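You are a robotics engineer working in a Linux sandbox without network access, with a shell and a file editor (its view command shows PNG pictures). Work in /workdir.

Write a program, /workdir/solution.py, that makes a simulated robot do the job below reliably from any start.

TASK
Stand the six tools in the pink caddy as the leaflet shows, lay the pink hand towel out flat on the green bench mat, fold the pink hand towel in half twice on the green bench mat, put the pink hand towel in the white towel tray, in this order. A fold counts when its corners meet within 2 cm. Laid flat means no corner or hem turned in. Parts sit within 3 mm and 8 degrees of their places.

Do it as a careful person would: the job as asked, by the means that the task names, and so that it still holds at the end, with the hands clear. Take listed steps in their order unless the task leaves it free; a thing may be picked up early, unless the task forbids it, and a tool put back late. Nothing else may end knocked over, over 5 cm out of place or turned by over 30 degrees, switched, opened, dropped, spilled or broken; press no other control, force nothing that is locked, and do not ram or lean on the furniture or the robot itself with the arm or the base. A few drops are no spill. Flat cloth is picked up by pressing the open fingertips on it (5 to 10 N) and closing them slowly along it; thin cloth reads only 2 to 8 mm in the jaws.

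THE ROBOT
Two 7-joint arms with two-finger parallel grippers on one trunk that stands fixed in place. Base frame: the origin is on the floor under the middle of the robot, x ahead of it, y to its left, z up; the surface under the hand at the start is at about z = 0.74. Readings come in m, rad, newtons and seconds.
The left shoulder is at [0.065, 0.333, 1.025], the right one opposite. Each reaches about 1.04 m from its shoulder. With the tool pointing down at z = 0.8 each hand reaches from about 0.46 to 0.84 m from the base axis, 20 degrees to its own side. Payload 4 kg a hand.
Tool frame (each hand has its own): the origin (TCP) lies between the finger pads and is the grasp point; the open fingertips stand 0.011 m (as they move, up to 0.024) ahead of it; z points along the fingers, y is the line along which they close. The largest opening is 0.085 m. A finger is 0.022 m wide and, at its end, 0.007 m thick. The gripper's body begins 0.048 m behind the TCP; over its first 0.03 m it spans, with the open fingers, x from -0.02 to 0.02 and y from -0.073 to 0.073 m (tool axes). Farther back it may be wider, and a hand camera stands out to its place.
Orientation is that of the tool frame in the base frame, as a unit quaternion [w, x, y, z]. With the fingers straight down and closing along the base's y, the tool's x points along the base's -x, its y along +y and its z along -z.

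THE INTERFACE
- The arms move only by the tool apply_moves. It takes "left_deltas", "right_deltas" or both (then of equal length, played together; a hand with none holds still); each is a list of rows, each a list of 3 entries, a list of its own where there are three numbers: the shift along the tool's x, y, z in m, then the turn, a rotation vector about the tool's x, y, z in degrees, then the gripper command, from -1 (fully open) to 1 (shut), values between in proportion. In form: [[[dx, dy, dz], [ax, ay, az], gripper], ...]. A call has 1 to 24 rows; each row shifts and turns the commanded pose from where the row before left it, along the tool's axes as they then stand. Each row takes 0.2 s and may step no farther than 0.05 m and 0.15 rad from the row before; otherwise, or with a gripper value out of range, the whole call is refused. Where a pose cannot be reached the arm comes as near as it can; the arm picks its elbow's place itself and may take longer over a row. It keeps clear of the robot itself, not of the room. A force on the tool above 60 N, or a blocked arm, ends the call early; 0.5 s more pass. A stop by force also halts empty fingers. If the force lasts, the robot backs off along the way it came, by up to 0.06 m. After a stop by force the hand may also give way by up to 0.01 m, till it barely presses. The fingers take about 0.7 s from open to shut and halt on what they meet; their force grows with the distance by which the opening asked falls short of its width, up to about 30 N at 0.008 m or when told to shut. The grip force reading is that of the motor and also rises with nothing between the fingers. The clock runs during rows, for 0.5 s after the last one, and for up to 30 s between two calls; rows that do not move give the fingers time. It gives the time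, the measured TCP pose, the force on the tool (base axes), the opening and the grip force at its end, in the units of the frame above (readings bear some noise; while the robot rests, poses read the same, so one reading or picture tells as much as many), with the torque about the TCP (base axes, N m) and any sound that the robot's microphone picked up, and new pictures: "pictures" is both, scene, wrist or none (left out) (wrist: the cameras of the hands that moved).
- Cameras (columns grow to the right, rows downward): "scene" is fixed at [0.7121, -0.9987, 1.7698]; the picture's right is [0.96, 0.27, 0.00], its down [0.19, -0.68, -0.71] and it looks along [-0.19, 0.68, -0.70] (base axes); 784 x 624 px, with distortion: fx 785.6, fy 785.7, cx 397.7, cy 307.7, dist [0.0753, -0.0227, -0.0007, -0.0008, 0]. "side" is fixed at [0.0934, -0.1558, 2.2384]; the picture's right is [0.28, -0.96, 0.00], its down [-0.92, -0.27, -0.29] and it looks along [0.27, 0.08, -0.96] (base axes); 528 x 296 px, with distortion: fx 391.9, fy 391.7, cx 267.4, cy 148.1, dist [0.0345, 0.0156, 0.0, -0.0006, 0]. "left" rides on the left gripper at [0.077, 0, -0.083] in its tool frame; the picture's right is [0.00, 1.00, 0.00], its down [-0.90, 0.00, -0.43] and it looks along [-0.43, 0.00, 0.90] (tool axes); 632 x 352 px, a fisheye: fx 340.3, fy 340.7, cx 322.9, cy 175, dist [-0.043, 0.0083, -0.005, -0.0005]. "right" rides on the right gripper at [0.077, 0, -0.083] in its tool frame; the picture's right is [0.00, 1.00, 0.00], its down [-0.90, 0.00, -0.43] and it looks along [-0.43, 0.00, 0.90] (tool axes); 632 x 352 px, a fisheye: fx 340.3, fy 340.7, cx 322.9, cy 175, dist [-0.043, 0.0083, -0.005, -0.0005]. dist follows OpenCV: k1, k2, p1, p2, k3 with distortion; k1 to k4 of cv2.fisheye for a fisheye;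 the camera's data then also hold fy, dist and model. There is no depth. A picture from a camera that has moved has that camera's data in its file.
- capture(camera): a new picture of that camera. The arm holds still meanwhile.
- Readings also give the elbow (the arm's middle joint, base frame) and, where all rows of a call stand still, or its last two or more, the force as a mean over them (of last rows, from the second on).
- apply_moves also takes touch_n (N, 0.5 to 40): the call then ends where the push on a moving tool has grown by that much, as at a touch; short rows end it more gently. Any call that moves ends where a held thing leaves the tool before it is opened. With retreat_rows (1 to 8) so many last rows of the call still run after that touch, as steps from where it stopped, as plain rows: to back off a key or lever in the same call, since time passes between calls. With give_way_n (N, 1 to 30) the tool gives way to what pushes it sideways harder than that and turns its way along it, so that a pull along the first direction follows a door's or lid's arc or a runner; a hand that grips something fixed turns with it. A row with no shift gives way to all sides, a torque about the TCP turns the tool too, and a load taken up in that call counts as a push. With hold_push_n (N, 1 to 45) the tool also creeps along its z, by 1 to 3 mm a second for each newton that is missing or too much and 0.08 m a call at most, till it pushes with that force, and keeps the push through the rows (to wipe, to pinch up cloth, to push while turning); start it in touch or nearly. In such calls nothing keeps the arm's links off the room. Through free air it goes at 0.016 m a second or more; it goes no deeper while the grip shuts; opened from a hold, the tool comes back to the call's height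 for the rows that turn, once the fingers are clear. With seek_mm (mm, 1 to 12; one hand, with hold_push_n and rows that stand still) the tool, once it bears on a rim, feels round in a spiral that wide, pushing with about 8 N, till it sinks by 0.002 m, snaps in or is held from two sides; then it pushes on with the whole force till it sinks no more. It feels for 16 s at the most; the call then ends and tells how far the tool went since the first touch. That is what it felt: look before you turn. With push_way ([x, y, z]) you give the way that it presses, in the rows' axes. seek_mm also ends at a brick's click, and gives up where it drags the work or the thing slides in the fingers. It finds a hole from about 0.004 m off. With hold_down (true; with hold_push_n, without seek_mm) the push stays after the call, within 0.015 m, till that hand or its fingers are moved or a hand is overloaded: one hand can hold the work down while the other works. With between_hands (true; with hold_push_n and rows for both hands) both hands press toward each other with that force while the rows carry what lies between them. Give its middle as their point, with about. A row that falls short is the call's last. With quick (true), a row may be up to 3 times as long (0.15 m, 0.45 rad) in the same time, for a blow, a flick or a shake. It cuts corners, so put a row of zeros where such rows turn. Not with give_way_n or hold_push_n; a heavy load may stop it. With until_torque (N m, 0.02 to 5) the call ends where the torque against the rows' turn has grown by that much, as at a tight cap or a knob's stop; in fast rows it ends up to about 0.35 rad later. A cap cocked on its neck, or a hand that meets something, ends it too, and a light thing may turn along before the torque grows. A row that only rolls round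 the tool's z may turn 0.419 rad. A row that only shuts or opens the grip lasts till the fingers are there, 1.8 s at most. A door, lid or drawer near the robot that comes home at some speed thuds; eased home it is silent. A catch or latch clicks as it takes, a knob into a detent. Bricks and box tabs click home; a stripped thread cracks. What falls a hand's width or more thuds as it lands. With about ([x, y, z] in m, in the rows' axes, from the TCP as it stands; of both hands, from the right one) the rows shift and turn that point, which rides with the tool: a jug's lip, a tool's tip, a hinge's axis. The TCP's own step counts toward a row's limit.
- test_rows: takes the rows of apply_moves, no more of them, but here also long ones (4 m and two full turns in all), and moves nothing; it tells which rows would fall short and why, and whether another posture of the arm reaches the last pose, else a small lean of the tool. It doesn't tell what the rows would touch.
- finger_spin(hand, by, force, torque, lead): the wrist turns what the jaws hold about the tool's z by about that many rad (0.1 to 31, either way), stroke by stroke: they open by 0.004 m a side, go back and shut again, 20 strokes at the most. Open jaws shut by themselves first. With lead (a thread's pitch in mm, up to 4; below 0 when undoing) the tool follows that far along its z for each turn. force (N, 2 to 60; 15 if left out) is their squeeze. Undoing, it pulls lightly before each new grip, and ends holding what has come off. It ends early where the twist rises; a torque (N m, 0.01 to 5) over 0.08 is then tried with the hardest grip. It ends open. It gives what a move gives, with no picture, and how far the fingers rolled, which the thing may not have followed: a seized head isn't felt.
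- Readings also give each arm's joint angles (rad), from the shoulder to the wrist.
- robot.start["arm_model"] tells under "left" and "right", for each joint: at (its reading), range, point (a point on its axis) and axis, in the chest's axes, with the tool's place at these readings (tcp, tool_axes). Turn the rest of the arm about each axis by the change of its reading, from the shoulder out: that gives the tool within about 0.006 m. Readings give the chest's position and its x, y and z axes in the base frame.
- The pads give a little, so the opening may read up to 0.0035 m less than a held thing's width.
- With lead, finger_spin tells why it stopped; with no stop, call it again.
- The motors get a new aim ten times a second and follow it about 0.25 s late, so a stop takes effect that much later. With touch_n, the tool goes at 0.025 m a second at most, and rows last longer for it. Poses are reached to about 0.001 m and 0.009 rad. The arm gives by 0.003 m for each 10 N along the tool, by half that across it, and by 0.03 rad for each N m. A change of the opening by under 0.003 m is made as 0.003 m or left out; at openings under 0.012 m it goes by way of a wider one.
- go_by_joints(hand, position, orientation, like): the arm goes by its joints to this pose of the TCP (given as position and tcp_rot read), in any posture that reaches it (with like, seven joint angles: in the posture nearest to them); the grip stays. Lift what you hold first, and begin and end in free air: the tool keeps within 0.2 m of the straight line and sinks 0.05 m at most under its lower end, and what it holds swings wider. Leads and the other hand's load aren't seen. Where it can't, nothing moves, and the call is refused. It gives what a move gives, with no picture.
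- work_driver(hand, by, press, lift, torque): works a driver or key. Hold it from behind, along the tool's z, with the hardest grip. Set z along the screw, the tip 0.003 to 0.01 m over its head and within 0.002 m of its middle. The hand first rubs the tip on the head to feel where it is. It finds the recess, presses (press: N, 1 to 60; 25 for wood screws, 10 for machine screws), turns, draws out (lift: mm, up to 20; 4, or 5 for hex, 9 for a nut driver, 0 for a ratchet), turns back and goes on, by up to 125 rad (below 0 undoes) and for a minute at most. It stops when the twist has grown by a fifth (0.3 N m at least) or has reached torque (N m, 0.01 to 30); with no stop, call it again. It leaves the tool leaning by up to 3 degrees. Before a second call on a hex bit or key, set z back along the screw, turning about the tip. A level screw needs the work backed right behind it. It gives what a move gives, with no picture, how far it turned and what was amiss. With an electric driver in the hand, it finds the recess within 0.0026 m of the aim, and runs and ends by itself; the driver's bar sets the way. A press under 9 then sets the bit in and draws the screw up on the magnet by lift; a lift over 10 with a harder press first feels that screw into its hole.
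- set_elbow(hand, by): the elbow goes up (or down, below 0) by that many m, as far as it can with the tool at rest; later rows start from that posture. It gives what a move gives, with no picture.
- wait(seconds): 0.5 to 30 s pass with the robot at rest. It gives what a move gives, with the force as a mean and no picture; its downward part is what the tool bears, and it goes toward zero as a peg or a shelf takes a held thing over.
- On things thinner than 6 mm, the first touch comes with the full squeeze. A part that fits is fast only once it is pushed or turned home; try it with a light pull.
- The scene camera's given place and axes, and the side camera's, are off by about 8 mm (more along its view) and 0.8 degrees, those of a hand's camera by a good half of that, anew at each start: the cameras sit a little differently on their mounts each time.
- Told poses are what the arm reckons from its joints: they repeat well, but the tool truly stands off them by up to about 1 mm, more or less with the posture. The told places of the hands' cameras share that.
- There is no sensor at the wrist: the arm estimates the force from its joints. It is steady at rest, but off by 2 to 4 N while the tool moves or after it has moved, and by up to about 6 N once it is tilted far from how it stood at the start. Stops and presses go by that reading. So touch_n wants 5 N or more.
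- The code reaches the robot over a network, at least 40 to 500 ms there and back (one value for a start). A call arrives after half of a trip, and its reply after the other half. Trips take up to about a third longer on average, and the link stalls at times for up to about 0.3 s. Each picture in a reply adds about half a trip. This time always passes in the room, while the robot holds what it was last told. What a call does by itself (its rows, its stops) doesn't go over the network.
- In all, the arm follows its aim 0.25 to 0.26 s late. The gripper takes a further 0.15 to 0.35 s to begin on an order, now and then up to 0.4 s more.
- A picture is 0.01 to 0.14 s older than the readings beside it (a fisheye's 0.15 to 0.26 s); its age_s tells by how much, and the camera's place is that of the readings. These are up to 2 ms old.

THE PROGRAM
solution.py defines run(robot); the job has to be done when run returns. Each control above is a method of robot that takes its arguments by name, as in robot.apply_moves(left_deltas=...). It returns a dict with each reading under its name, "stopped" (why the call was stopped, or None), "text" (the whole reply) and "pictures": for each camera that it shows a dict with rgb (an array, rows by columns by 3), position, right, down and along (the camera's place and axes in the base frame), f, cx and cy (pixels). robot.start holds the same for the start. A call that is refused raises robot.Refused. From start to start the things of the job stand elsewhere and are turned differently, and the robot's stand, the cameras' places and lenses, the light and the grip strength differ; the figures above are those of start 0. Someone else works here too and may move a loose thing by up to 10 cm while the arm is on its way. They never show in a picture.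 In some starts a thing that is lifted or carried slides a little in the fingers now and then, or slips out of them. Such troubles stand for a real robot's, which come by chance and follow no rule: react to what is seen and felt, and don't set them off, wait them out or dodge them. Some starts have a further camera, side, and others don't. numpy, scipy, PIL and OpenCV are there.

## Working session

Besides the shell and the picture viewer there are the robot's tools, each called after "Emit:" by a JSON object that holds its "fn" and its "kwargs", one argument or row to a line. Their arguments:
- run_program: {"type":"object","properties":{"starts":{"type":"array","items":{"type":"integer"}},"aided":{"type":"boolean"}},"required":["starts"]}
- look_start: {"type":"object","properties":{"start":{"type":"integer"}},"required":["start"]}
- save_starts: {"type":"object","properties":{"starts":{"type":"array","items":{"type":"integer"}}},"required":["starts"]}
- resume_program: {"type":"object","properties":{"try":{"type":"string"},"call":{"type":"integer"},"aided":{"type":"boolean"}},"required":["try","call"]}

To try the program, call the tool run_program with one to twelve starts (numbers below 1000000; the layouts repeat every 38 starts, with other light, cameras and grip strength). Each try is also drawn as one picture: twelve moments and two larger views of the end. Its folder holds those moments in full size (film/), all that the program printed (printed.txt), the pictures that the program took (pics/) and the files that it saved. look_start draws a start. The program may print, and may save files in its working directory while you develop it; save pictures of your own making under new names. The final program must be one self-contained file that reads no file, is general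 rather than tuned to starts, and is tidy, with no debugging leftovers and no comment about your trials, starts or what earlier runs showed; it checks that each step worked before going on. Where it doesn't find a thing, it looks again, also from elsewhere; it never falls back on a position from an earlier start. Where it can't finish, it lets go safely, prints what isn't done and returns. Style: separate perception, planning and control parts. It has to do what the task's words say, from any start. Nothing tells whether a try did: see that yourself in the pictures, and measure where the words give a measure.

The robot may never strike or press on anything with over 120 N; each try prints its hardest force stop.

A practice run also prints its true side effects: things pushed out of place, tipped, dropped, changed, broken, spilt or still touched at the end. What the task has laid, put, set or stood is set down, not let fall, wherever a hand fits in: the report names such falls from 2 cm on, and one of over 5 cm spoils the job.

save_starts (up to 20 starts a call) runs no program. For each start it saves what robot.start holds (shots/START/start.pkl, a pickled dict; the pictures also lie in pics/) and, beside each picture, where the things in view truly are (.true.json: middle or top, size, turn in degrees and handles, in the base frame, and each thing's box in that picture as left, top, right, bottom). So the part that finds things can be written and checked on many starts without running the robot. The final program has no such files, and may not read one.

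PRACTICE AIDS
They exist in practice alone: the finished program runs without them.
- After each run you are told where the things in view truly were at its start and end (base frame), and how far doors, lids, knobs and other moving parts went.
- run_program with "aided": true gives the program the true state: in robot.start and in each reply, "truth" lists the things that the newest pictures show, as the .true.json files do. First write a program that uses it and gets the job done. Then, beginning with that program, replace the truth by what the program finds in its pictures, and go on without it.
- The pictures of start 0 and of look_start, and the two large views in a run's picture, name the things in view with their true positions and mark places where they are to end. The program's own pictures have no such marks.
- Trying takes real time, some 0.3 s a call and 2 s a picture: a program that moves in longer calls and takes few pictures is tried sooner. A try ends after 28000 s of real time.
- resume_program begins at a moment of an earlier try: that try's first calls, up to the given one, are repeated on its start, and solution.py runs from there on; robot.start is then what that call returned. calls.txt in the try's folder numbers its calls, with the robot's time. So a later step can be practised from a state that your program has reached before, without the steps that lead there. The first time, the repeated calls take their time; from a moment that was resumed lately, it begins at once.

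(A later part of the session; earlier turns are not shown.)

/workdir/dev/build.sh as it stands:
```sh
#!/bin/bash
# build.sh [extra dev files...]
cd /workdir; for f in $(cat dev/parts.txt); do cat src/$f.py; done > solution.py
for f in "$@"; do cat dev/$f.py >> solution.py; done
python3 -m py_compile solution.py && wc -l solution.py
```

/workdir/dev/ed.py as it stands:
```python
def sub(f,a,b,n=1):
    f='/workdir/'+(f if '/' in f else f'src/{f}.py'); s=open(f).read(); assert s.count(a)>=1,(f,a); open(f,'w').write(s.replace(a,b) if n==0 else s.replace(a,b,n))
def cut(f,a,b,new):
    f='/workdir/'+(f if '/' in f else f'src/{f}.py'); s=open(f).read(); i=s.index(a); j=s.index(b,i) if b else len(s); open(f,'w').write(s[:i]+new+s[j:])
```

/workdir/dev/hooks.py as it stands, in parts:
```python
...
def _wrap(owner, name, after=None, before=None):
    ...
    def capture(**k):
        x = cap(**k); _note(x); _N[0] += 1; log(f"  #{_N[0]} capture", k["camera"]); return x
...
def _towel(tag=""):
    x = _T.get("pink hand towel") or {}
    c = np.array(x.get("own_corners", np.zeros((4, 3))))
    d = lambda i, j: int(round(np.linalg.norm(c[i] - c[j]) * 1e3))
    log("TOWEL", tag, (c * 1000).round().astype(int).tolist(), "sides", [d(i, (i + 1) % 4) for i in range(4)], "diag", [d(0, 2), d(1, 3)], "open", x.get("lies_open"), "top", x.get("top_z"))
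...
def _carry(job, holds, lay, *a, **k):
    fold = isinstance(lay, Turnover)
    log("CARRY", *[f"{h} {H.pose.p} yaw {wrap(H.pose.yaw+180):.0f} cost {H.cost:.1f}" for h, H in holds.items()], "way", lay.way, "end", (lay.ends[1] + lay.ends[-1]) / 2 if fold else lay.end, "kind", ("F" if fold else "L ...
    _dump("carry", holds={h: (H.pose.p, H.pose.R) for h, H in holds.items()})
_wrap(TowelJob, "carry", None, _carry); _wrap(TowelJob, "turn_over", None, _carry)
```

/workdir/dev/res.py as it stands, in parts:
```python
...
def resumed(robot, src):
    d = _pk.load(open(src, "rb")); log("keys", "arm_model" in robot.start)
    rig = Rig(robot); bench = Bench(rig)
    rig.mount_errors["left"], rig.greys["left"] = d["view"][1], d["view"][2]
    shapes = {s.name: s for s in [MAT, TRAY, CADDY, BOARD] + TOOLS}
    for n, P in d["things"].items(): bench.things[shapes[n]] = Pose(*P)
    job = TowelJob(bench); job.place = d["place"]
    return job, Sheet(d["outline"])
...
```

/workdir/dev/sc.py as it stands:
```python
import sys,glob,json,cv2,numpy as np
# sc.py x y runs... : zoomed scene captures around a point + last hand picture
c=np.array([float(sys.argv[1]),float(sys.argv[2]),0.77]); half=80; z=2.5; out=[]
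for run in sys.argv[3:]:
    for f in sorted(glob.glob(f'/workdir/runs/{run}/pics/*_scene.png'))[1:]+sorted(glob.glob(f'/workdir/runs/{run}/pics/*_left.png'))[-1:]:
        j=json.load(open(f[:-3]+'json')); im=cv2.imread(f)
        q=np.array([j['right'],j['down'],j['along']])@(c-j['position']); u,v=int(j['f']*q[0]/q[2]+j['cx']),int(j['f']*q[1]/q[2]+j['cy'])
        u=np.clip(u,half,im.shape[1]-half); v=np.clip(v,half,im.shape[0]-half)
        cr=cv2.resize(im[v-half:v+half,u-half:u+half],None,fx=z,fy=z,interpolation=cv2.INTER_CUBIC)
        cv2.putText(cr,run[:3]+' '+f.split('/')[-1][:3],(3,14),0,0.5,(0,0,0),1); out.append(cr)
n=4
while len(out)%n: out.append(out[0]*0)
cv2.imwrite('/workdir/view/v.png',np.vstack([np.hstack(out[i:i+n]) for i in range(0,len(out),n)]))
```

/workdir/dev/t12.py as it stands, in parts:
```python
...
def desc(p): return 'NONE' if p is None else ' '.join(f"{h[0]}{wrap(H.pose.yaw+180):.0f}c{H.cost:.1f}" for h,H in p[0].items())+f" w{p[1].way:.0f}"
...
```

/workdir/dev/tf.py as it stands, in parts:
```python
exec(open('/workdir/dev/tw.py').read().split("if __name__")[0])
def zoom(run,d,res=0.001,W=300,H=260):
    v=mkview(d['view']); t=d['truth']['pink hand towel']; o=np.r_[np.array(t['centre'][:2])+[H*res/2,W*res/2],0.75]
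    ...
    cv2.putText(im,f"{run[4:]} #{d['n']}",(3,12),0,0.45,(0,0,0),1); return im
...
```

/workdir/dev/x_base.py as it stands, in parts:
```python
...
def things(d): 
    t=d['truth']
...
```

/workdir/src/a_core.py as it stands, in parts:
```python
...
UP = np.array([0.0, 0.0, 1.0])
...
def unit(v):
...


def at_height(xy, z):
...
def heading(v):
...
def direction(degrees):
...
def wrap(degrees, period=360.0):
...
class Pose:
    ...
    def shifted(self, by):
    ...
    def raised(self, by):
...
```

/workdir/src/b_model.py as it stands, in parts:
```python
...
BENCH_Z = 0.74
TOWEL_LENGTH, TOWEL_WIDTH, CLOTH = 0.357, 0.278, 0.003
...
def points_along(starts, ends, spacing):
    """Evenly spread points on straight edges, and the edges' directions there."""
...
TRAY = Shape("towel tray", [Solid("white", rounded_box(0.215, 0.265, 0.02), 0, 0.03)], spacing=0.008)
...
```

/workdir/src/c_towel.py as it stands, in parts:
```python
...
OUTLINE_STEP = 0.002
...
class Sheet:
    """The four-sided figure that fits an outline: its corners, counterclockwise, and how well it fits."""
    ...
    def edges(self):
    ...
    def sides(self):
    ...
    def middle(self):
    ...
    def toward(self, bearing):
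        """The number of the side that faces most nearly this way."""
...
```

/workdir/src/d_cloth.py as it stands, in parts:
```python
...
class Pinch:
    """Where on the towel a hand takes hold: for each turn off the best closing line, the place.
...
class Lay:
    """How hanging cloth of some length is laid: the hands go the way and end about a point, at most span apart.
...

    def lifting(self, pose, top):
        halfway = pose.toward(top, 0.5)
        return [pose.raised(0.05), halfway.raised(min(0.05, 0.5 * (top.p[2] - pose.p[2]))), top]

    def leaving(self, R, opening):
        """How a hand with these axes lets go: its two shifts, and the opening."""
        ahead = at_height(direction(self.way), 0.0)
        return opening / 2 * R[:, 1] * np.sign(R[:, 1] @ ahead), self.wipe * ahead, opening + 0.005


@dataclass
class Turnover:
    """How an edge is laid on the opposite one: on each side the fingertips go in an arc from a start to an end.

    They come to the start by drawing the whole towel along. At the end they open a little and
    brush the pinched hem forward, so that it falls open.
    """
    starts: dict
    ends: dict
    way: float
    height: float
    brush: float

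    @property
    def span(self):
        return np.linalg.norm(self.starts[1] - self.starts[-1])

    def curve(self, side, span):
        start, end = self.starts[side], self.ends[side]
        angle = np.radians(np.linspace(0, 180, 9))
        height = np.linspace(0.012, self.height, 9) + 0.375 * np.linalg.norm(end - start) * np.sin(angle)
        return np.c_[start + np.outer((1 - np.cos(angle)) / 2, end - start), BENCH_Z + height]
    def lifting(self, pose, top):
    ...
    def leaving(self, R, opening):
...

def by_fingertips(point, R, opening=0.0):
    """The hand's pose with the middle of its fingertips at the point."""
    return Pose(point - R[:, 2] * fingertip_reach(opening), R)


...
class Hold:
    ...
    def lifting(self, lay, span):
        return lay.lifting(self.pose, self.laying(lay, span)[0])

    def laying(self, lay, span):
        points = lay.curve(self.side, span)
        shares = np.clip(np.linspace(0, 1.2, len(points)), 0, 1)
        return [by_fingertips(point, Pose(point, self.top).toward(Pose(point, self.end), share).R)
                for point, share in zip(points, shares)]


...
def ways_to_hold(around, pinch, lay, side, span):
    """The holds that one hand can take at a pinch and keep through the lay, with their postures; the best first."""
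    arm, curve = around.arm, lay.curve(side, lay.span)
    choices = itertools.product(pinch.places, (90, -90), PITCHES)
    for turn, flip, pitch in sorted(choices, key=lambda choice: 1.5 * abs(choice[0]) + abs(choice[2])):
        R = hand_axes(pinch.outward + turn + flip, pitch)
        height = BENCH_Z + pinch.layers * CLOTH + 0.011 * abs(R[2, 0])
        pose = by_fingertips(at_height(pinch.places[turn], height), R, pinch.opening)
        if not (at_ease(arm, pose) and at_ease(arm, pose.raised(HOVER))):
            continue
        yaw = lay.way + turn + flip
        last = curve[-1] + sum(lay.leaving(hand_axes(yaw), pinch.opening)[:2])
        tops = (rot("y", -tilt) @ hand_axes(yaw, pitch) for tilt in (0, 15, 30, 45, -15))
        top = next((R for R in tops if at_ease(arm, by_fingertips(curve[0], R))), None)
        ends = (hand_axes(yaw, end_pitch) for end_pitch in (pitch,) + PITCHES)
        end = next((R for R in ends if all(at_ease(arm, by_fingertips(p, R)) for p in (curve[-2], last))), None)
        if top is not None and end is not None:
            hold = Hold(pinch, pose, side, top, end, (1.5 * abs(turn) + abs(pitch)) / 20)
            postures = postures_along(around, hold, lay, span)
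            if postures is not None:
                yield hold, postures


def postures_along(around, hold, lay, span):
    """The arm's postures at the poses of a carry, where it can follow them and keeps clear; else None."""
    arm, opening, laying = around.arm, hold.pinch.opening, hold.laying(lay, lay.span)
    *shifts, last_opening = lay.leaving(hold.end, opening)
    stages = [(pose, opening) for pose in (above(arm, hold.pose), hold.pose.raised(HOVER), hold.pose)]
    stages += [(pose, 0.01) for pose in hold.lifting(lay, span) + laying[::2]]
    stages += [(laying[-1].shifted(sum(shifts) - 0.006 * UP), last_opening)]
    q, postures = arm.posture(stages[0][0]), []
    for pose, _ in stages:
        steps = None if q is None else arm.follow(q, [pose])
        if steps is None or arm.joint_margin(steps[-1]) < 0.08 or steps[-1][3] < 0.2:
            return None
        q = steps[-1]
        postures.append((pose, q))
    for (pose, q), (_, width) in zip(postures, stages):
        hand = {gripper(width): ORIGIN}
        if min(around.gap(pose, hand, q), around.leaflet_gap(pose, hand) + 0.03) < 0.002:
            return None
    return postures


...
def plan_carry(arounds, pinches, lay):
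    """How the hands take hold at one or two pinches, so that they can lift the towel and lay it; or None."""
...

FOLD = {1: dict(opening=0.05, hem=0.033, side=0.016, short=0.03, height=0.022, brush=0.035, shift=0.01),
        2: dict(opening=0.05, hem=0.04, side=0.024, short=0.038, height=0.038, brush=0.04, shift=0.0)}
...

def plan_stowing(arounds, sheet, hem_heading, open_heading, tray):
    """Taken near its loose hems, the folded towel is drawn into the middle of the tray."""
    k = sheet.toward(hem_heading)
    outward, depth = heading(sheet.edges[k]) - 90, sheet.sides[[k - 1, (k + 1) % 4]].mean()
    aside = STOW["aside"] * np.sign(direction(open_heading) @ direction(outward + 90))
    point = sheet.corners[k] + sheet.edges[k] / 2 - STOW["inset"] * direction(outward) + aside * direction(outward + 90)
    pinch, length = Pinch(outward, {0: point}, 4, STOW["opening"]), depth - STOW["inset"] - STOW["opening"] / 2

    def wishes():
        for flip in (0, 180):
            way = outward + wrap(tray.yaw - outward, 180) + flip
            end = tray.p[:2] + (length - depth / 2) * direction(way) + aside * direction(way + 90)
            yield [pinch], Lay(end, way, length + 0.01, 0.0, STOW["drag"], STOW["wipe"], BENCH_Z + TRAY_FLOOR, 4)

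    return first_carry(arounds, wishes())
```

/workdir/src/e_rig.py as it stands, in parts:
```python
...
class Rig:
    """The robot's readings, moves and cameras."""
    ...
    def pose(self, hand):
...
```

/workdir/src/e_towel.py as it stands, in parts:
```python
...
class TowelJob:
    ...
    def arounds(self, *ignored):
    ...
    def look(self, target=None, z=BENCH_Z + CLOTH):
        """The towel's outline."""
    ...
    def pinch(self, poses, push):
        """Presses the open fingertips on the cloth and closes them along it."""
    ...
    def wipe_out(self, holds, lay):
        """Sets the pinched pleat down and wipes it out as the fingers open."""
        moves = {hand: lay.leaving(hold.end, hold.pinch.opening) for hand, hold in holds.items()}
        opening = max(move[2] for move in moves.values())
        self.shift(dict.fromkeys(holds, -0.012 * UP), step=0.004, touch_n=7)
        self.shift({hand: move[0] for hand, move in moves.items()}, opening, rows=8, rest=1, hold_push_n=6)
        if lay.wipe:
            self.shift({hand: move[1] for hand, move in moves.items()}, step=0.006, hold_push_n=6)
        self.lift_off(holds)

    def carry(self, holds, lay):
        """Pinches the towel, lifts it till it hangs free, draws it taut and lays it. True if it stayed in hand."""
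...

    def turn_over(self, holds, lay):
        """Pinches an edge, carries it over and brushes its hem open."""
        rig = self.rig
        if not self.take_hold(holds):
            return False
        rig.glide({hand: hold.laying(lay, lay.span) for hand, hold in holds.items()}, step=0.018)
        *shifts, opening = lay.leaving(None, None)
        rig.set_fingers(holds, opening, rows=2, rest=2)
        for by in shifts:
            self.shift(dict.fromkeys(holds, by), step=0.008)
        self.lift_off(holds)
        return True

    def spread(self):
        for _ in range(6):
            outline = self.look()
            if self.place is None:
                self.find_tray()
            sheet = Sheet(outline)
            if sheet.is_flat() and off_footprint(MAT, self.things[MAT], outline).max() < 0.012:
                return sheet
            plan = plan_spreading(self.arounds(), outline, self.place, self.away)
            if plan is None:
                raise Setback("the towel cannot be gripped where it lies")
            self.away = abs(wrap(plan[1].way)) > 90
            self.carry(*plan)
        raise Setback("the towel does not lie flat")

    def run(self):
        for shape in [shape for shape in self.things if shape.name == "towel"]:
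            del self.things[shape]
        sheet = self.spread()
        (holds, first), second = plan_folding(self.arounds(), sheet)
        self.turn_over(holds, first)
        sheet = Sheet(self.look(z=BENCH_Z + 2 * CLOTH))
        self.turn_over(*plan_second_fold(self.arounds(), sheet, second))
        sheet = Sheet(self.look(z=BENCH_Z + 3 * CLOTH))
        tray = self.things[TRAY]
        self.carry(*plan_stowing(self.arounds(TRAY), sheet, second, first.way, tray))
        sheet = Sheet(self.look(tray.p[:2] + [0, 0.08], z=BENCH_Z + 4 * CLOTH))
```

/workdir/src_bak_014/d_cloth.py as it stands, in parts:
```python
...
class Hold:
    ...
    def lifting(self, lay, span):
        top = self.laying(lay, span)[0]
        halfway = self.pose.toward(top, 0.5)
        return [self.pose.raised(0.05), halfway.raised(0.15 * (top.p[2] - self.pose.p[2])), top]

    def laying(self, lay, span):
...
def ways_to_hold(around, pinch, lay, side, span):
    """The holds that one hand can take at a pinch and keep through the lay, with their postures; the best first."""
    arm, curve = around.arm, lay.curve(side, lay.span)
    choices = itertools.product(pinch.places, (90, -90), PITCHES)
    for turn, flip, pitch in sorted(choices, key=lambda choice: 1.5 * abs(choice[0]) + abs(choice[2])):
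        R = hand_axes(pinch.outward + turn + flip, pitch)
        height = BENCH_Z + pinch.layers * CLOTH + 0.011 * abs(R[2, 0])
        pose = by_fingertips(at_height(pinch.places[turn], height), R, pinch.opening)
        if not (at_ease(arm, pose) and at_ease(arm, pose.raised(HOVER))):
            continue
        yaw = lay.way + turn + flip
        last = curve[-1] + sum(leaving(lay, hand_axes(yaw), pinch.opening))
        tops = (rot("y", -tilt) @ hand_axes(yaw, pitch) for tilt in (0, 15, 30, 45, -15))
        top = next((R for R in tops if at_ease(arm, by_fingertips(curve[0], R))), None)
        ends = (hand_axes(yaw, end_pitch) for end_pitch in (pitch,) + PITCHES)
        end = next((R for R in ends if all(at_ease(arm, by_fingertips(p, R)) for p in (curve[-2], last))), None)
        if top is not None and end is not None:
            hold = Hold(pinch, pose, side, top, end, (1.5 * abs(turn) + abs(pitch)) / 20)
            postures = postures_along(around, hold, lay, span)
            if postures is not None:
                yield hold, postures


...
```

```bash
cd /workdir && cp -r src src_bak_022 && python - <<'E'
exec(open('dev/ed.py').read())
cut('d_cloth','    def lifting(self, pose, top):\n        halfway','def by_fingertips','''    def leaving(self, R, opening):
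        """The two shifts by which a hand with these axes lets go: as it opens, and after that."""
        ahead = at_height(direction(self.way), 0.0)
        return opening / 2 * R[:, 1] * np.sign(R[:, 1] @ ahead), self.wipe * ahead


@dataclass
class Fold(Lay):
    """How hanging cloth is laid folded: out backward to a turning point, then over in an arc to the end.

    So the pinched hem leads at the end and can be drawn out. It comes down a little to the left.
    """
    turning: np.ndarray = None
    leftward: float = 0.0

    def curve(self, side, span):
        out = Lay(self.turning, self.way + 180, self.length, span, self.drag, 0.0).curve(-side, span)[:-1]
        end = super().curve(side, span)[-1] + self.leftward * at_height(direction(self.way + 90), 0.0)
        angle = np.radians(np.linspace(22.5, 180, 8))
        arc = out[-1] + np.outer((1 - np.cos(angle)) / 2, end - out[-1])
        return np.r_[out, arc + np.outer(ARC * np.linalg.norm(end - out[-1]) * np.sin(angle), UP)]


ARC = 0.35


''')
sub('d_cloth','''        return lay.lifting(self.pose, self.laying(lay, span)[0])
''','''        top = self.laying(lay, span)[0]
        halfway = self.pose.toward(top, 0.5)
        return [self.pose.raised(0.05), halfway.raised(min(0.05, 0.5 * (top.p[2] - self.pose.p[2]))), top]
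''')
sub('d_cloth','shares = np.clip(np.linspace(0, 1.2, len(points)), 0, 1)','shares = np.minimum(0.15 * np.arange(len(points)), 1)')
sub('d_cloth','pinch.opening)[:2])','pinch.opening))')
sub('d_cloth','for p in (curve[-2], last))','for p in (curve[7], last))')
sub('d_cloth','''    *shifts, last_opening = lay.leaving(hold.end, opening)
''','')
sub('d_cloth','laying[::2]]','laying[1::2]]')
sub('d_cloth','laying[-1].shifted(sum(shifts) - 0.006 * UP), last_opening)','laying[-1].shifted(sum(lay.leaving(hold.end, opening)) - 0.006 * UP), opening + 0.005)')
cut('d_cloth','FOLD = {1:','def plan_stowing','''FOLD = {1: dict(opening=0.05, hem=0.035, side=0.016, curl=0.015, short=0.0, shift=0.009, drag=0.04, layers=2),
        2: dict(opening=0.05, hem=0.04, side=0.026, curl=0.025, short=0.0, shift=0.0, drag=0.04, layers=4)}


def plan_fold(arounds, sheet, way, back, layers, leftward=0):
    """The carry that takes the edge facing the way and leaves the towel folded, with both hems there; or None.

    They end so far back from where that edge is now.
    """
    F = FOLD[layers]
    k = sheet.toward(way)
    right, left = np.roll(sheet.corners, -k, axis=0)[:2]
    way, length = heading(left - right) - 90, sheet.sides[[k - 1, (k + 1) % 4]].mean()
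    ahead, across, tail = direction(way), unit(left - right), F["hem"] + F["opening"] / 2
    points = [left - F["side"] * across - F["hem"] * ahead, right + F["side"] * across - F["hem"] * ahead]
    hems = (left + right) / 2 - back * ahead
    lay = Fold(hems - (tail + F["short"]) * ahead, way, length - tail, np.linalg.norm(points[0] - points[1]), F["drag"], 0.0,
               layers=F["layers"], turning=hems - (length - tail - F["curl"]) * ahead, leftward=leftward * F["shift"])
    return plan_carry(arounds, [Pinch(way, {0: point}, layers, F["opening"]) for point in points], lay)


def half_of(sheet, way, back):
    """The sheet as it will lie when folded so."""
    corners = np.roll(sheet.corners, -sheet.toward(way), axis=0)
    corners[2:] = (corners[2:] + corners[1::-1]) / 2
    corners = at_height(corners - back * direction(way), 0.0)
    return Sheet(points_along(corners, np.roll(corners, -1, axis=0), OUTLINE_STEP)[0][:, :2])


def plan_second_fold(arounds, sheet, way):
    return next(filter(None, (plan_fold(arounds, sheet, way, back, 2) for back in (0.02, 0.05))), None)


def plan_folding(arounds, sheet):
    """The carry of the first fold and the way of the second, such that the arms can do both; or None."""
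    k = int((sheet.sides[:2] + sheet.sides[2:]).argmax())
    away = wrap(heading(sheet.edges[k] - sheet.edges[k + 2]), 180)
    choices = sorted(itertools.product((away, away + 180), (0.02, 0.05)),
                     key=lambda choice: abs(half_of(sheet, *choice).middle[0] - HANDY_REACH))
    for (first, back), second in itertools.product(choices, (away + 90, away - 90)):
        plan = plan_fold(arounds, sheet, first, back, 1, np.sign(wrap(second - first)))
        if plan and plan_second_fold(arounds, half_of(sheet, first, back), second):
            return plan, second
    return None


HANDY_REACH = 0.5
STOW = dict(opening=0.07, inset=0.045, wipe=0.0, drag=0.05, aside=0.0)


''')
cut('e_towel','    def turn_over','    def spread','')
sub('e_towel','opening = max(move[2] for move in moves.values())','opening = max(hold.pinch.opening for hold in holds.values()) + 0.005')
sub('e_towel','self.turn_over(holds, first)','self.carry(holds, first)')
sub('e_towel','self.turn_over(*plan_second','self.carry(*plan_second')
sub('e_towel','sheet, second, first.way, tray','sheet, second + 180, first.way, tray')
sub('dev/hooks.py','isinstance(lay, Turnover)','isinstance(lay, Fold)')
sub('dev/hooks.py','(lay.ends[1] + lay.ends[-1]) / 2 if fold else lay.end','lay.end')
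sub('dev/hooks.py','; _wrap(TowelJob, "turn_over", None, _carry)','')
E
cat > dev/film.py <<'E'

_glide = Rig.glide; _FILM = [False]
def _g(rig, paths, *a, **k):
    n = len(next(iter(paths.values())))
    if n == 16:
        _towel("hang"); r = _glide(rig, {h: p[:8] for h, p in paths.items()}, *a, **k); _towel("turn")
        if _FILM[0] > 1: rig.robot.capture(camera="scene")
        r = r and _glide(rig, {h: p[8:] for h, p in paths.items()}, *a, **k)
    else:
        if n == 9 and _FILM[0]: _towel("hang")
        r = _glide(rig, paths, *a, **k)
    if n in (9, 16) and _FILM[0]:
        if _FILM[0] > 1: rig.robot.capture(camera="scene")
        _towel("laid")
    return r
Rig.glide = _g
_PICS = 1
def _cf(job, holds, lay): _FILM[0] = (not lay.wipe or lay.layers == 4) * _PICS
_wrap(TowelJob, "carry", None, _cf)
E
cat dev/t12.py dev/all.sh; cat > dev/x3.py <<'E'

_PICS = 2
def run(robot):
    job, sheet = resumed(robot, "/workdir/runs/022_start0/d057_towel.pkl")
    (holds, first), second = plan_folding(job.arounds(), sheet)
    job.carry(holds, first)
    sheet = Sheet(job.look(z=BENCH_Z + 2 * CLOTH))
    job.carry(*plan_second_fold(job.arounds(), sheet, second))
    sheet = Sheet(job.look(z=BENCH_Z + 3 * CLOTH))
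    tray = job.things[TRAY]
    job.carry(*plan_stowing(job.arounds(TRAY), sheet, second + 180, first.way, tray))
    job.look(tray.p[:2] + [0, 0.08], z=BENCH_Z + 4 * CLOTH)
E
```

```text
exec(open('/workdir/dev/L.py').read())
def poly(c):
    c=at_height(c,0); return points_along(c,np.roll(c,-1,0),0.002)[0][:,:2]
def desc(p): return 'NONE' if p is None else ' '.join(f"{h[0]}{wrap(H.pose.yaw+180):.0f}c{H.cost:.1f}" for h,H in p[0].items())+f" w{p[1].way:.0f}"
for s in (map(int,sys.argv[1:]) if sys.argv[1:] else range(28)):
    T=truth(s); W=true_world(T); D=load(s); A={h:ArmModel(D,h) for h in HANDS}; t0=time.time()
    for t in TOOLS: W[t]=socket(t,CADDY,W[CADDY])
    ar={h:Surroundings(A[h],W) for h in HANDS}; pl=plan_spread_place(W)
    at={h:Surroundings(A[h],{k:v for k,v in W.items() if k is not TRAY}) for h in HANDS}
    R=rot('z',pl[1])[:2,:2]; sq=Sheet(poly(pl[0]+box(.357,.278)@R.T)); out=[]
    r=plan_folding(ar,sq)
    if r:
        p,second=r; dr=lambda p:float((np.mean([h.pinch.point for h in p[0].values()],0)-(p[1].starts[1]+p[1].starts[-1])/2)@direction(p[1].way))
        h=half_of(sq,p[1].way,dr(p)); p2=plan_second_fold(ar,h,second)
        out=[desc(p)+' d%.2f'%dr(p),desc(p2)+' d%.2f'%dr(p2),desc(plan_stowing(at,half_of(h,second,dr(p2)),second,p[1].way,W[TRAY]))]
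    print(s,W[MAT].p[:2].round(2),' | '.join(out),f"{time.time()-t0:.0f}s",flush=True)
#!/bin/bash
cd /workdir; (timeout 570 python3 $1 $(seq 0 2 27) > /tmp/a.txt 2>&1 &  timeout 570 python3 $1 $(seq 1 2 27) > /tmp/b.txt 2>&1; wait); sort -n /tmp/a.txt /tmp/b.txt | cut -c1-${2:-260}
```

```bash
cd /workdir && python - <<'E'
exec(open('dev/ed.py').read())
sub('d_cloth','np.sign(wrap(second - first))','np.sign(wrap(first - second))')
cut('dev/t12.py','        p,second=r','    print(s','''        p,second=r; f=p[1]; back=float((sq.middle+.1785*direction(f.way)-f.end)@direction(f.way))-.06
        h=half_of(sq,f.way,back); p2=plan_second_fold(ar,h,second)
        out=[desc(p)+' b%.2f x%.2f'%(back,h.middle[0]),desc(p2),desc(plan_stowing(at,half_of(h,second,.02),second+180,p[1].way,W[TRAY]))]
''')
E
dev/build.sh && time dev/all.sh dev/t12.py; dev/build.sh hooks film res x3
```

```text
2199 solution.py
0 [ 0.49 -0.07] l90c0.0 r90c0.0 w0 b0.05 x0.51 | l-180c0.0 r0c1.2 w-90 | r-180c0.0 w-280 17s
1 [ 0.64 -0.12]  17s
2 [ 0.64 -0.02]  35s
3 [ 0.64 -0.12]  16s
4 [0.54 0.03] r-90c0.0 l-90c0.0 w-180 b0.05 x0.48 | r-0c0.0 l-0c1.2 w-90 | r180c0.0 w82 11s
5 [ 0.69 -0.07]  2s
6 [ 0.64 -0.12] r-90c0.0 l-90c0.0 w-180 b0.02 x0.55 | l180c1.2 r180c0.0 w90 | r-180c0.0 w-91 10s
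7 [0.64 0.08] r-90c0.0 l-90c0.0 w-180 b0.02 x0.55 | l180c0.6 r-0c1.2 w-90 | r180c0.0 w82 13s
8 [ 0.54 -0.02] r-90c0.0 l-90c0.0 w-180 b0.05 x0.48 | l-0c0.6 r180c0.0 w90 | r-180c0.0 w-68 9s
9 [0.64 0.08] r-90c0.0 l-90c0.0 w-180 b0.02 x0.55 | l180c0.6 r-0c1.2 w-90 | r180c0.0 w89 13s
10 [ 0.54 -0.02] r-90c0.0 l-90c0.0 w-180 b0.05 x0.48 | l-0c0.6 r180c0.0 w90 | r-180c0.0 w-80 10s
11 [ 0.59 -0.07] r-93c0.0 l-93c0.0 w-183 b0.02 x0.50 | l177c1.2 r177c0.0 w87 | r-3c0.0 w-113 11s
12 [0.54 0.18] r-90c0.0 l-90c0.0 w-180 b0.05 x0.48 | l180c0.0 r-0c1.2 w-90 | r180c0.0 w97 10s
13 [ 0.59 -0.07]  11s
14 [ 0.54 -0.02] r-90c0.0 l-90c0.0 w-180 b0.05 x0.48 | l0c0.6 r-180c0.6 w-270 | r-180c0.0 w-78 12s
15 [ 0.69 -0.07]  2s
16 [0.59 0.03] r-90c0.0 l-90c0.0 w-180 b0.02 x0.50 | l180c0.0 r-0c1.2 w-90 | r180c0.0 w102 12s
17 [ 0.64 -0.02]  37s
18 [ 0.64 -0.07]  26s
19 [ 0.59 -0.07] r-90c0.0 l-90c0.0 w-180 b0.02 x0.50 | l180c1.2 r180c0.0 w90 | r0c0.0 w-117 10s
20 [ 0.44 -0.12] l90c0.0 r90c0.0 w0 b0.05 x0.46 | l0c0.6 r-180c0.0 w-270 | r180c0.0 w-62 10s
21 [0.59 0.03] r-90c0.0 l-90c0.0 w-180 b0.02 x0.50 | l-180c0.0 r0c1.2 w-90 | r180c0.0 w65 10s
22 [ 0.64 -0.07]  15s
23 [0.49 0.13] l90c0.0 r90c0.0 w0 b0.05 x0.51 | l0c0.0 r0c1.2 w-90 | r180c0.0 w104 10s
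24 [ 0.54 -0.12] r-90c0.0 l-90c0.0 w-180 b0.05 x0.48 | l-180c1.2 r-180c0.0 w-270 | r180c0.0 w-84 7s
25 [ 0.54 -0.02] r-90c0.0 l-90c0.0 w-180 b0.05 x0.48 | l-0c0.6 r180c0.0 w90 | r0c0.0 w-112 10s
26 [ 0.49 -0.07] l93c0.0 r93c0.0 w3 b0.05 x0.51 | r-177c1.2 l-177c0.0 w-267 | r3c0.0 w-118 9s
27 [0.49 0.03] l90c0.0 r90c0.0 w0 b0.05 x0.51 | l-180c0.6 r0c1.2 w-90 | r-180c0.0 w-284 11s
2334 solution.py
real	3m14.276s
user	5m30.662s
sys	0m10.162s
```

Emit:
{"fn": "resume_program", "kwargs": {
  "try": "022_start0",
  "call": 57,
  "aided": true
}}

```text
start 0: the program crashed; ended at 241 s after 23 calls; force stops 0; side effects: none; picture: runs/027_start0/film.png
truly, at the start (base frame, m): manicure caddy middle [0.533, 0.343, 0.76], turned -109.0 degrees; almond oil bottle middle [0.381, 0.247, 0.784], turned -99.0 degrees; shine block middle [0.368, 0.167, 0.789], turned -99.0 degrees; glass nail file middle [0.375, 0.206, 0.806], turned -99.0 degrees; dusting brush middle [0.293, 0.296, 0.789], turned 137.0 degrees; corrector pen middle [0.39, 0.287, 0.8], turned -99.0 degrees; balm stick middle [0.395, 0.327, 0.781], turned -99.0 degrees; pink hand towel middle [0.462, -0.126, 0.759], its own corners [[0.44, -0.096, 0.743], [0.394, -0.217, 0.743], [0.635, -0.175, 0.743], [0.504, 0.025, 0.745]], 44% lying open; green bench mat top [0.488, -0.07, 0.74], turned -90.0 degrees; towel tray top [0.527, -0.32, 0.744], turned -100.0 degrees; left manicure caddy parts board middle [0.385, 0.267, 0.752], turned -99.0 degrees; white towel tray middle [0.527, -0.32, 0.755], turned -100.0 degrees
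truly, at the end (base frame, m): manicure caddy middle [0.533, 0.343, 0.76], turned -109.0 degrees; almond oil bottle middle [0.381, 0.247, 0.784], turned -99.0 degrees; shine block middle [0.368, 0.167, 0.789], turned -99.0 degrees; glass nail file middle [0.375, 0.206, 0.806], turned -99.0 degrees; dusting brush middle [0.293, 0.296, 0.789], turned 137.0 degrees; corrector pen middle [0.39, 0.287, 0.8], turned -99.0 degrees; balm stick middle [0.395, 0.327, 0.781], turned -99.0 degrees; pink hand towel middle [0.514, -0.027, 0.748], its own corners [[0.611, 0.107, 0.743], [0.607, -0.169, 0.743], [0.559, -0.157, 0.752], [0.579, 0.107, 0.749]], 52% lying open; green bench mat top [0.488, -0.07, 0.74], turned -90.0 degrees; towel tray top [0.527, -0.32, 0.744], turned -100.0 degrees; white towel tray middle [0.527, -0.32, 0.755], turned -100.0 degrees
Traceback (most recent call last):
  File "solution.py", line 2330, in run
    job.carry(*plan_second_fold(job.arounds(), sheet, second))
    ~~~~~~~~~^^^^^^^^^^^^^^^^^^^^^^^^^^^^^^^^^^^^^^^^^^^^^^^^^
TypeError: <run_path>._wrap.<locals>.g() argument after * must be an iterable, not NoneType
```

```bash
cd /workdir && grep -n "TOWEL\|CARRY\|SHEET\|hold_push\|touch_n" runs/027_start0/log.txt | cut -c1-250; python - <<'E'
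import re
s=open('/workdir/dev/sc.py').read()
s=s.replace("sorted(glob.glob(f'/workdir/runs/{run}/pics/*_scene.png'))[1:]","[f for f in sorted(glob.glob(f'/workdir/runs/{run}/pics/*_scene.png')) if '000_' not in f]")
s=s.replace("+sorted(glob.glob(f'/workdir/runs/{run}/pics/*_left.png'))[-1:]","")
s=s.replace("half=80; z=2.5","half=110; z=2")
open('/workdir/dev/sc.py','w').write(s)
E
ls runs/027_start0/pics/*.png; python dev/sc.py 0.5 -0.03 027_start0; cp view/v.png view/a.png; python dev/tf.py 1 027_start0; python - <<'E'
import cv2,numpy as np
a=cv2.imread('/workdir/view/a.png'); b=cv2.imread('/workdir/view/v.png')[:260,:300]; b=cv2.resize(b,(507,440)); a[:440,-507:]=b; cv2.imwrite('/workdir/view/v.png',a)
E
```

```text
2: 169.2    10 CARRY left [0.611  0.0979 0.7634] yaw 91 cost 0.0 right [ 0.6133 -0.1461  0.7634] yaw 91 cost 0.0 way 0.5499028732614875 end [ 0.5371 -0.0248] kind F1
8: 197.7    45   #6 apply 5 {'touch_n': 10} | l [0.6109, 0.0974, 0.7644] e=[-0.1 -0.5  3. ] [-0.1 -0.1 -0.1] F=[-1.5, 0.3, 3.7] w=0.0504 gf=1.4 | r [0.6137, -0.1458, 0.7647] e=[0.4 0.3 3.3] [ 0.2  0.  -0.1] F=[-0.4, 0.4, 4.4] w=0.0508 gf=0.9  
9: 199.3    50   #7 apply 5 {'hold_push_n': 8} | l [0.6117, 0.0973, 0.7637] e=[ 0.7 -0.6  2.3] [-0.2 -0.  -0.1] F=[-2.8, 0.9, 8.8] w=0.0513 gf=1.9 | r [0.614, -0.1457, 0.7644] e=[0.7 0.4 3. ] [ 0.2  0.  -0.1] F=[-0.5, 0.6, 7.6] w=0.0508 gf=1.8  
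10: 203.0    63   #8 apply 5 {'hold_push_n': 8} | l [0.611, 0.0963, 0.7674] e=[0. 0. 0.] [0. 0. 0.] F=[-0.3, -0.5, 7.6] w=0.0044 gf=29.5 | r [0.6146, -0.1454, 0.7676] e=[0. 0. 0.] [0. 0. 0.] F=[-0.5, 0.5, 7.6] w=0.0044 gf=30.0  
13: 208.2    94 TOWEL hang [[672, 116, 758], [659, -161, 754], [663, -165, 1045], [663, 113, 1046]] sides [277, 291, 278, 288] diag [402, 400] open 0.07 top 1.077
15: 213.5   117 TOWEL turn [[600, 118, 743], [607, -162, 743], [328, -169, 749], [327, 109, 750]] sides [280, 279, 278, 273] diag [395, 390] open 0.83 top 0.78
19: 217.5   134 TOWEL laid [[607, 110, 743], [606, -165, 743], [546, -163, 745], [551, 115, 746]] sides [275, 60, 278, 56] diag [280, 285] open 0.53 top 0.778
20: 219.4   140   #15 apply 4 {'touch_n': 7} | l [0.5365, 0.1058, 0.7712] e=[0. 0. 0.] [0. 0. 0.] F=[-1.3, -1.0, 2.2] w=0.0039 gf=30.0 | r [0.5399, -0.134, 0.774] e=[0. 0. 0.] [0. 0. 0.] F=[0.1, 1.5, 4.1] w=0.0044 gf=30.1 stopped in row 4 (right hand
21: 221.8   148   #16 apply 9 {'hold_push_n': 6} | l [0.5604, 0.1074, 0.7652] e=[0. 0. 0.] [0. 0. 0.] F=[-0.3, -0.2, 5.0] w=0.0552 gf=1.3 | r [0.5651, -0.1338, 0.7677] e=[0. 0. 0.] [0. 0. 0.] F=[-1.2, 1.8, 3.2] w=0.0552 gf=1.5  
29: 240.7   167 TOWEL look [[611, 107, 743], [607, -169, 743], [559, -157, 752], [579, 107, 749]] sides [276, 50, 265, 33] diag [269, 277] open 0.52 top 0.778
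30: 240.7   167 SHEET [[428, 121], [430, -162], [603, -165], [609, 118]] sides [283. 172. 283. 181.] dent 9.1 blunt [3. 2. 2. 9.] area 0.501
runs/027_start0/pics/079_left.png
runs/027_start0/pics/094_scene.png
runs/027_start0/pics/096_scene.png
runs/027_start0/pics/106_left.png
```

View /workdir/view/v.png

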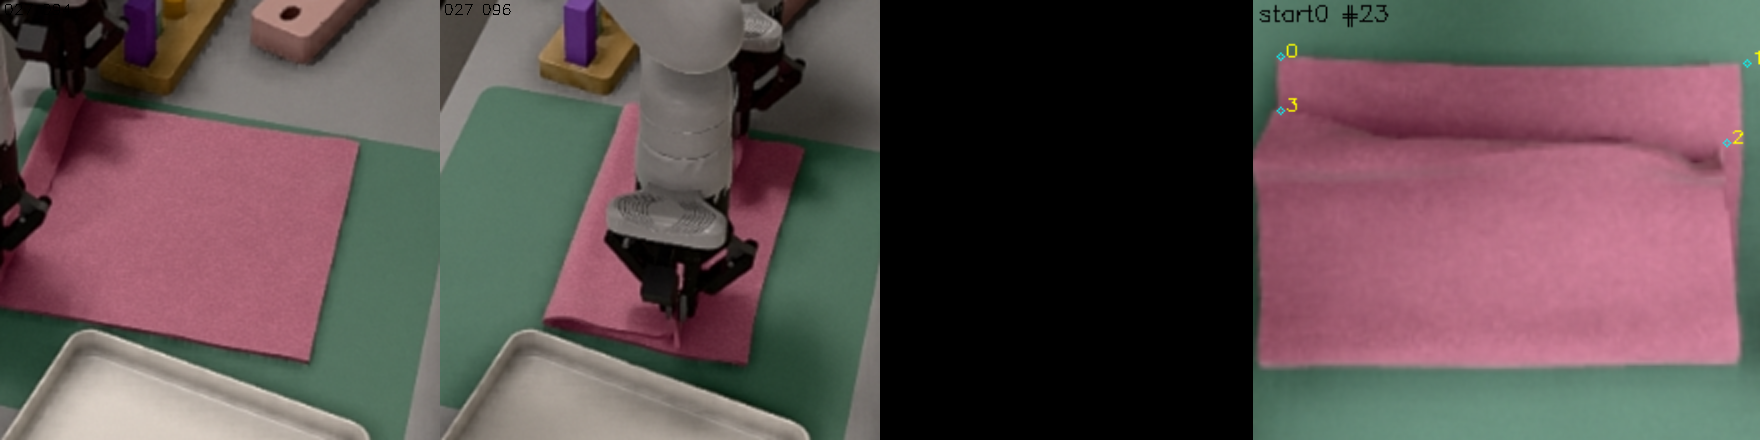

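```bash
cd /workdir && sed -n '/def let_go/,/def carry/p' src_bak_014/e_towel.py; grep -n -B3 -A8 "tool passed" runs/014_start0/log.txt | cut -c1-230; grep -A12 "CARRY.*w.*0.05" runs/014_start3/log.txt | head -0; grep -n "TOWEL\|CARRY" runs/014_start3/log.txt | cut -c1-200
```

```text
    def let_go(self, holds, lay):
        """Wipes the pinched pleat out as the fingers open, or tips it forward to stay as a fold."""
        opening = max(hold.pinch.opening for hold in holds.values())
        first, second = ({hand: leaving(lay, hold.end, opening)[k] for hand, hold in holds.items()} for k in (0, 1))
        if lay.wipe is None:
            self.rig.set_fingers(holds, 0.022, rows=2, rest=2)
            self.shift(first, step=0.008)
            self.shift(second, step=0.008)
        else:
            self.shift(dict.fromkeys(holds, -0.012 * UP), step=0.004, touch_n=7)
            self.shift(first, opening + 0.005, rows=8, rest=1, hold_push_n=6)
            if lay.wipe:
                self.shift(second, step=0.006, hold_push_n=6)
        self.lift_off(holds)

    def carry(self, holds, lay):
63- 140.8   271   #49 apply 16  | l [0.4019, 0.0945, 0.7786] e=[0. 0. 0.] [0. 0. 0.] F=[-0.7, -0.1, 9.9] w=0.0039 gf=30.0 | r [0.4015, -0.1442, 0.7754] e=[0.7 1.7 1.4] [ 0.   0.5 -0. ] F=[0.7, 2.9, 5.0] w=0.0039 gf=30.4  
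64- 140.8   273   #50 capture scene
65- 140.8   273 TOWEL laid [[544, 110, 743], [541, -167, 743], [555, -167, 748], [554, 111, 753]] sides [277, 15, 278, 14] diag [277, 278] open 0.48 top 0.77
66: 143.1   284   #51 apply 4  | l [0.402, 0.0933, 0.78] e=[0. 0. 0.] [0. 0. 0.] F=[-1.0, 0.5, -0.9] w=0.0223 gf=0.1 | r [0.4076, -0.1439, 0.777] e=[0. 0. 0.] [0. 0. 0.] F=[0.5, 0.1, -0.8] w=0.0221 gf=0.0 stopped in row 2 (right h
67- 144.5   288   #52 apply 4  | l [0.3764, 0.094, 0.7794] e=[-0.6  0.7 -0.6] [0. 0. 0.] F=[0.1, -0.3, -0.2] w=0.0223 gf=0.1 | r [0.3828, -0.1435, 0.7777] e=[0.2 0.4 0.7] [-0.5  0.2 -0. ] F=[0.4, 0.7, -0.2] w=0.0223 gf=0.3  
68- 145.8   290   #53 apply 3  | l [0.3613, 0.0936, 0.7946] e=[-0.7  0.3 -0.4] [0. 0. 0.] F=[-1.5, 0.0, -1.5] w=0.0223 gf=0.1 | r [0.368, -0.1436, 0.7927] e=[0.4 0.3 0.7] [-0.5  0.2 -0. ] F=[1.2, 0.5, 0.0] w=0.0223 gf=0.1  
69- 147.2   292   #54 apply 4  | l [0.3612, 0.0935, 0.8547] e=[-0.8  0.2 -0.3] [0.1 0.1 0. ] F=[0.2, 0.4, -1.5] w=0.0223 gf=0.1 | r [0.3676, -0.144, 0.8524] e=[ 0.  -0.1  0.4] [-0.6  0.2 -0. ] F=[0.4, 0.7, -0.2] w=0.0223 gf=0.1  
70- 148.5   293   #55 apply 3  | r [0.3678, -0.1438, 0.9256] e=[0.2 0.2 0.6] [-0.4  0.1  0.1] F=[1.0, 1.7, 0.6] w=0.0223 gf=0.1  
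71- 151.5   296   #56 go_by   | r [0.4053, -0.3957, 1.0406] e=[ 0.3 -0.7  0.6] [0.2 0.2 0.2] F=[0.5, 2.0, -0.5] w=0.0223 gf=0.0  
72- 152.9   298   #57 apply 3  | l [0.3604, 0.0936, 0.9244] e=[-0.8 -0.1 -0.1] [0. 0. 0.] F=[-0.1, 0.4, -0.9] w=0.0223 gf=0.1  
73- 154.5   299   #58 apply 1  | l [0.3604, 0.0936, 0.9243] e=[-0.8 -0.1 -0.2] [0. 0. 0.] F=[0.0, 0.4, -0.9] w=0.0851 gf=0.1  
74- 160.0   303   #59 go_by   | l [0.479, -0.0247, 1.1472] e=[-0.5  0.3  0.1] [ 0.  -0.2 -0. ] F=[0.1, -0.2, -1.8] w=0.0851 gf=0.0  
18:  42.7    42 TOWEL look [[620, -109, 743], [563, -224, 743], [741, -284, 743], [751, -19, 746]] sides [128, 188, 265, 159] diag [213, 278] open 0.49 top 0.804
22:  42.7    54 CARRY right [ 0.7132 -0.2524  0.7634] yaw 66 cost 0.0 left [ 0.7224 -0.0368  0.7652] yaw 102 cost 0.6 way 0 end [ 0.7135 -0.1   ] drag 0.08
47: 117.9   207 TOWEL look [[436, 39, 743], [435, -239, 743], [792, -237, 743], [792, 34, 745]] sides [278, 357, 271, 356] diag [450, 449] open 1.0 top 0.746
49: 117.9   208 CARRY right [ 0.6095 -0.2207  0.7634] yaw -91 cost 0.0 left [0.613  0.0217 0.7634] yaw -91 cost 0.0 way 180 end [ 0.5561 -0.1   ] drag 0.05
62: 144.9   262 TOWEL hang [[753, 35, 755], [746, -239, 757], [752, -243, 759], [767, 33, 755]] sides [274, 7, 276, 14] diag [278, 273] open 0.11 top 0.933
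65: 148.9   279 TOWEL laid [[698, 40, 743], [699, -237, 743], [711, -240, 748], [710, 39, 752]] sides [277, 13, 279, 15] diag [280, 276] open 0.49 top 0.771
76: 169.2   313 TOWEL look [[691, 35, 743], [675, -243, 743], [687, -246, 748], [702, 32, 752]] sides [278, 13, 278, 15] diag [281, 276] open 0.52 top 0.761
78: 169.2   315 CARRY right [ 0.6772 -0.1038  0.7664] yaw -3 cost 0.0 left [ 0.5303 -0.0951  0.7691] yaw -3 cost 1.2 way -90 end [ 0.58   -0.1448] drag 0.05
91: 204.5   382 TOWEL hang [[659, 38, 754], [657, 8, 754], [668, 4, 761], [670, 48, 768]] sides [30, 14, 45, 20] diag [36, 44] open 0.11 top 0.899
94: 208.0   398 TOWEL laid [[665, -28, 748], [661, -32, 743], [672, -71, 743], [676, -35, 757]] sides [8, 41, 39, 16] diag [44, 21] open 0.26 top 0.773
105: 236.6   455 TOWEL look [[666, -52, 748], [662, -56, 743], [673, -95, 743], [676, -58, 757]] sides [8, 41, 40, 15] diag [44, 20] open 0.28 top 0.774
107: 236.6   455 CARRY right [ 0.5818 -0.156   0.7704] yaw -4 cost 0.0 way -115.50000000006449 end [ 0.6522 -0.4297] drag 0.01
119: 263.1   526 TOWEL hang [[776, -326, 777], [776, -357, 777], [782, -346, 743], [777, -320, 784]] sides [31, 36, 49, 9] diag [40, 38] open 0.13 top 0.9
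122: 265.6   540 TOWEL laid [[758, -376, 759], [762, -397, 753], [776, -370, 747], [758, -372, 768]] sides [22, 31, 28, 10] diag [22, 29] open 0.24 top 0.792
130: 283.9   582 TOWEL look [[757, -375, 758], [762, -395, 753], [774, -368, 747], [757, -375, 768]] sides [21, 30, 28, 10] diag [21, 25] open 0.27 top 0.785
```

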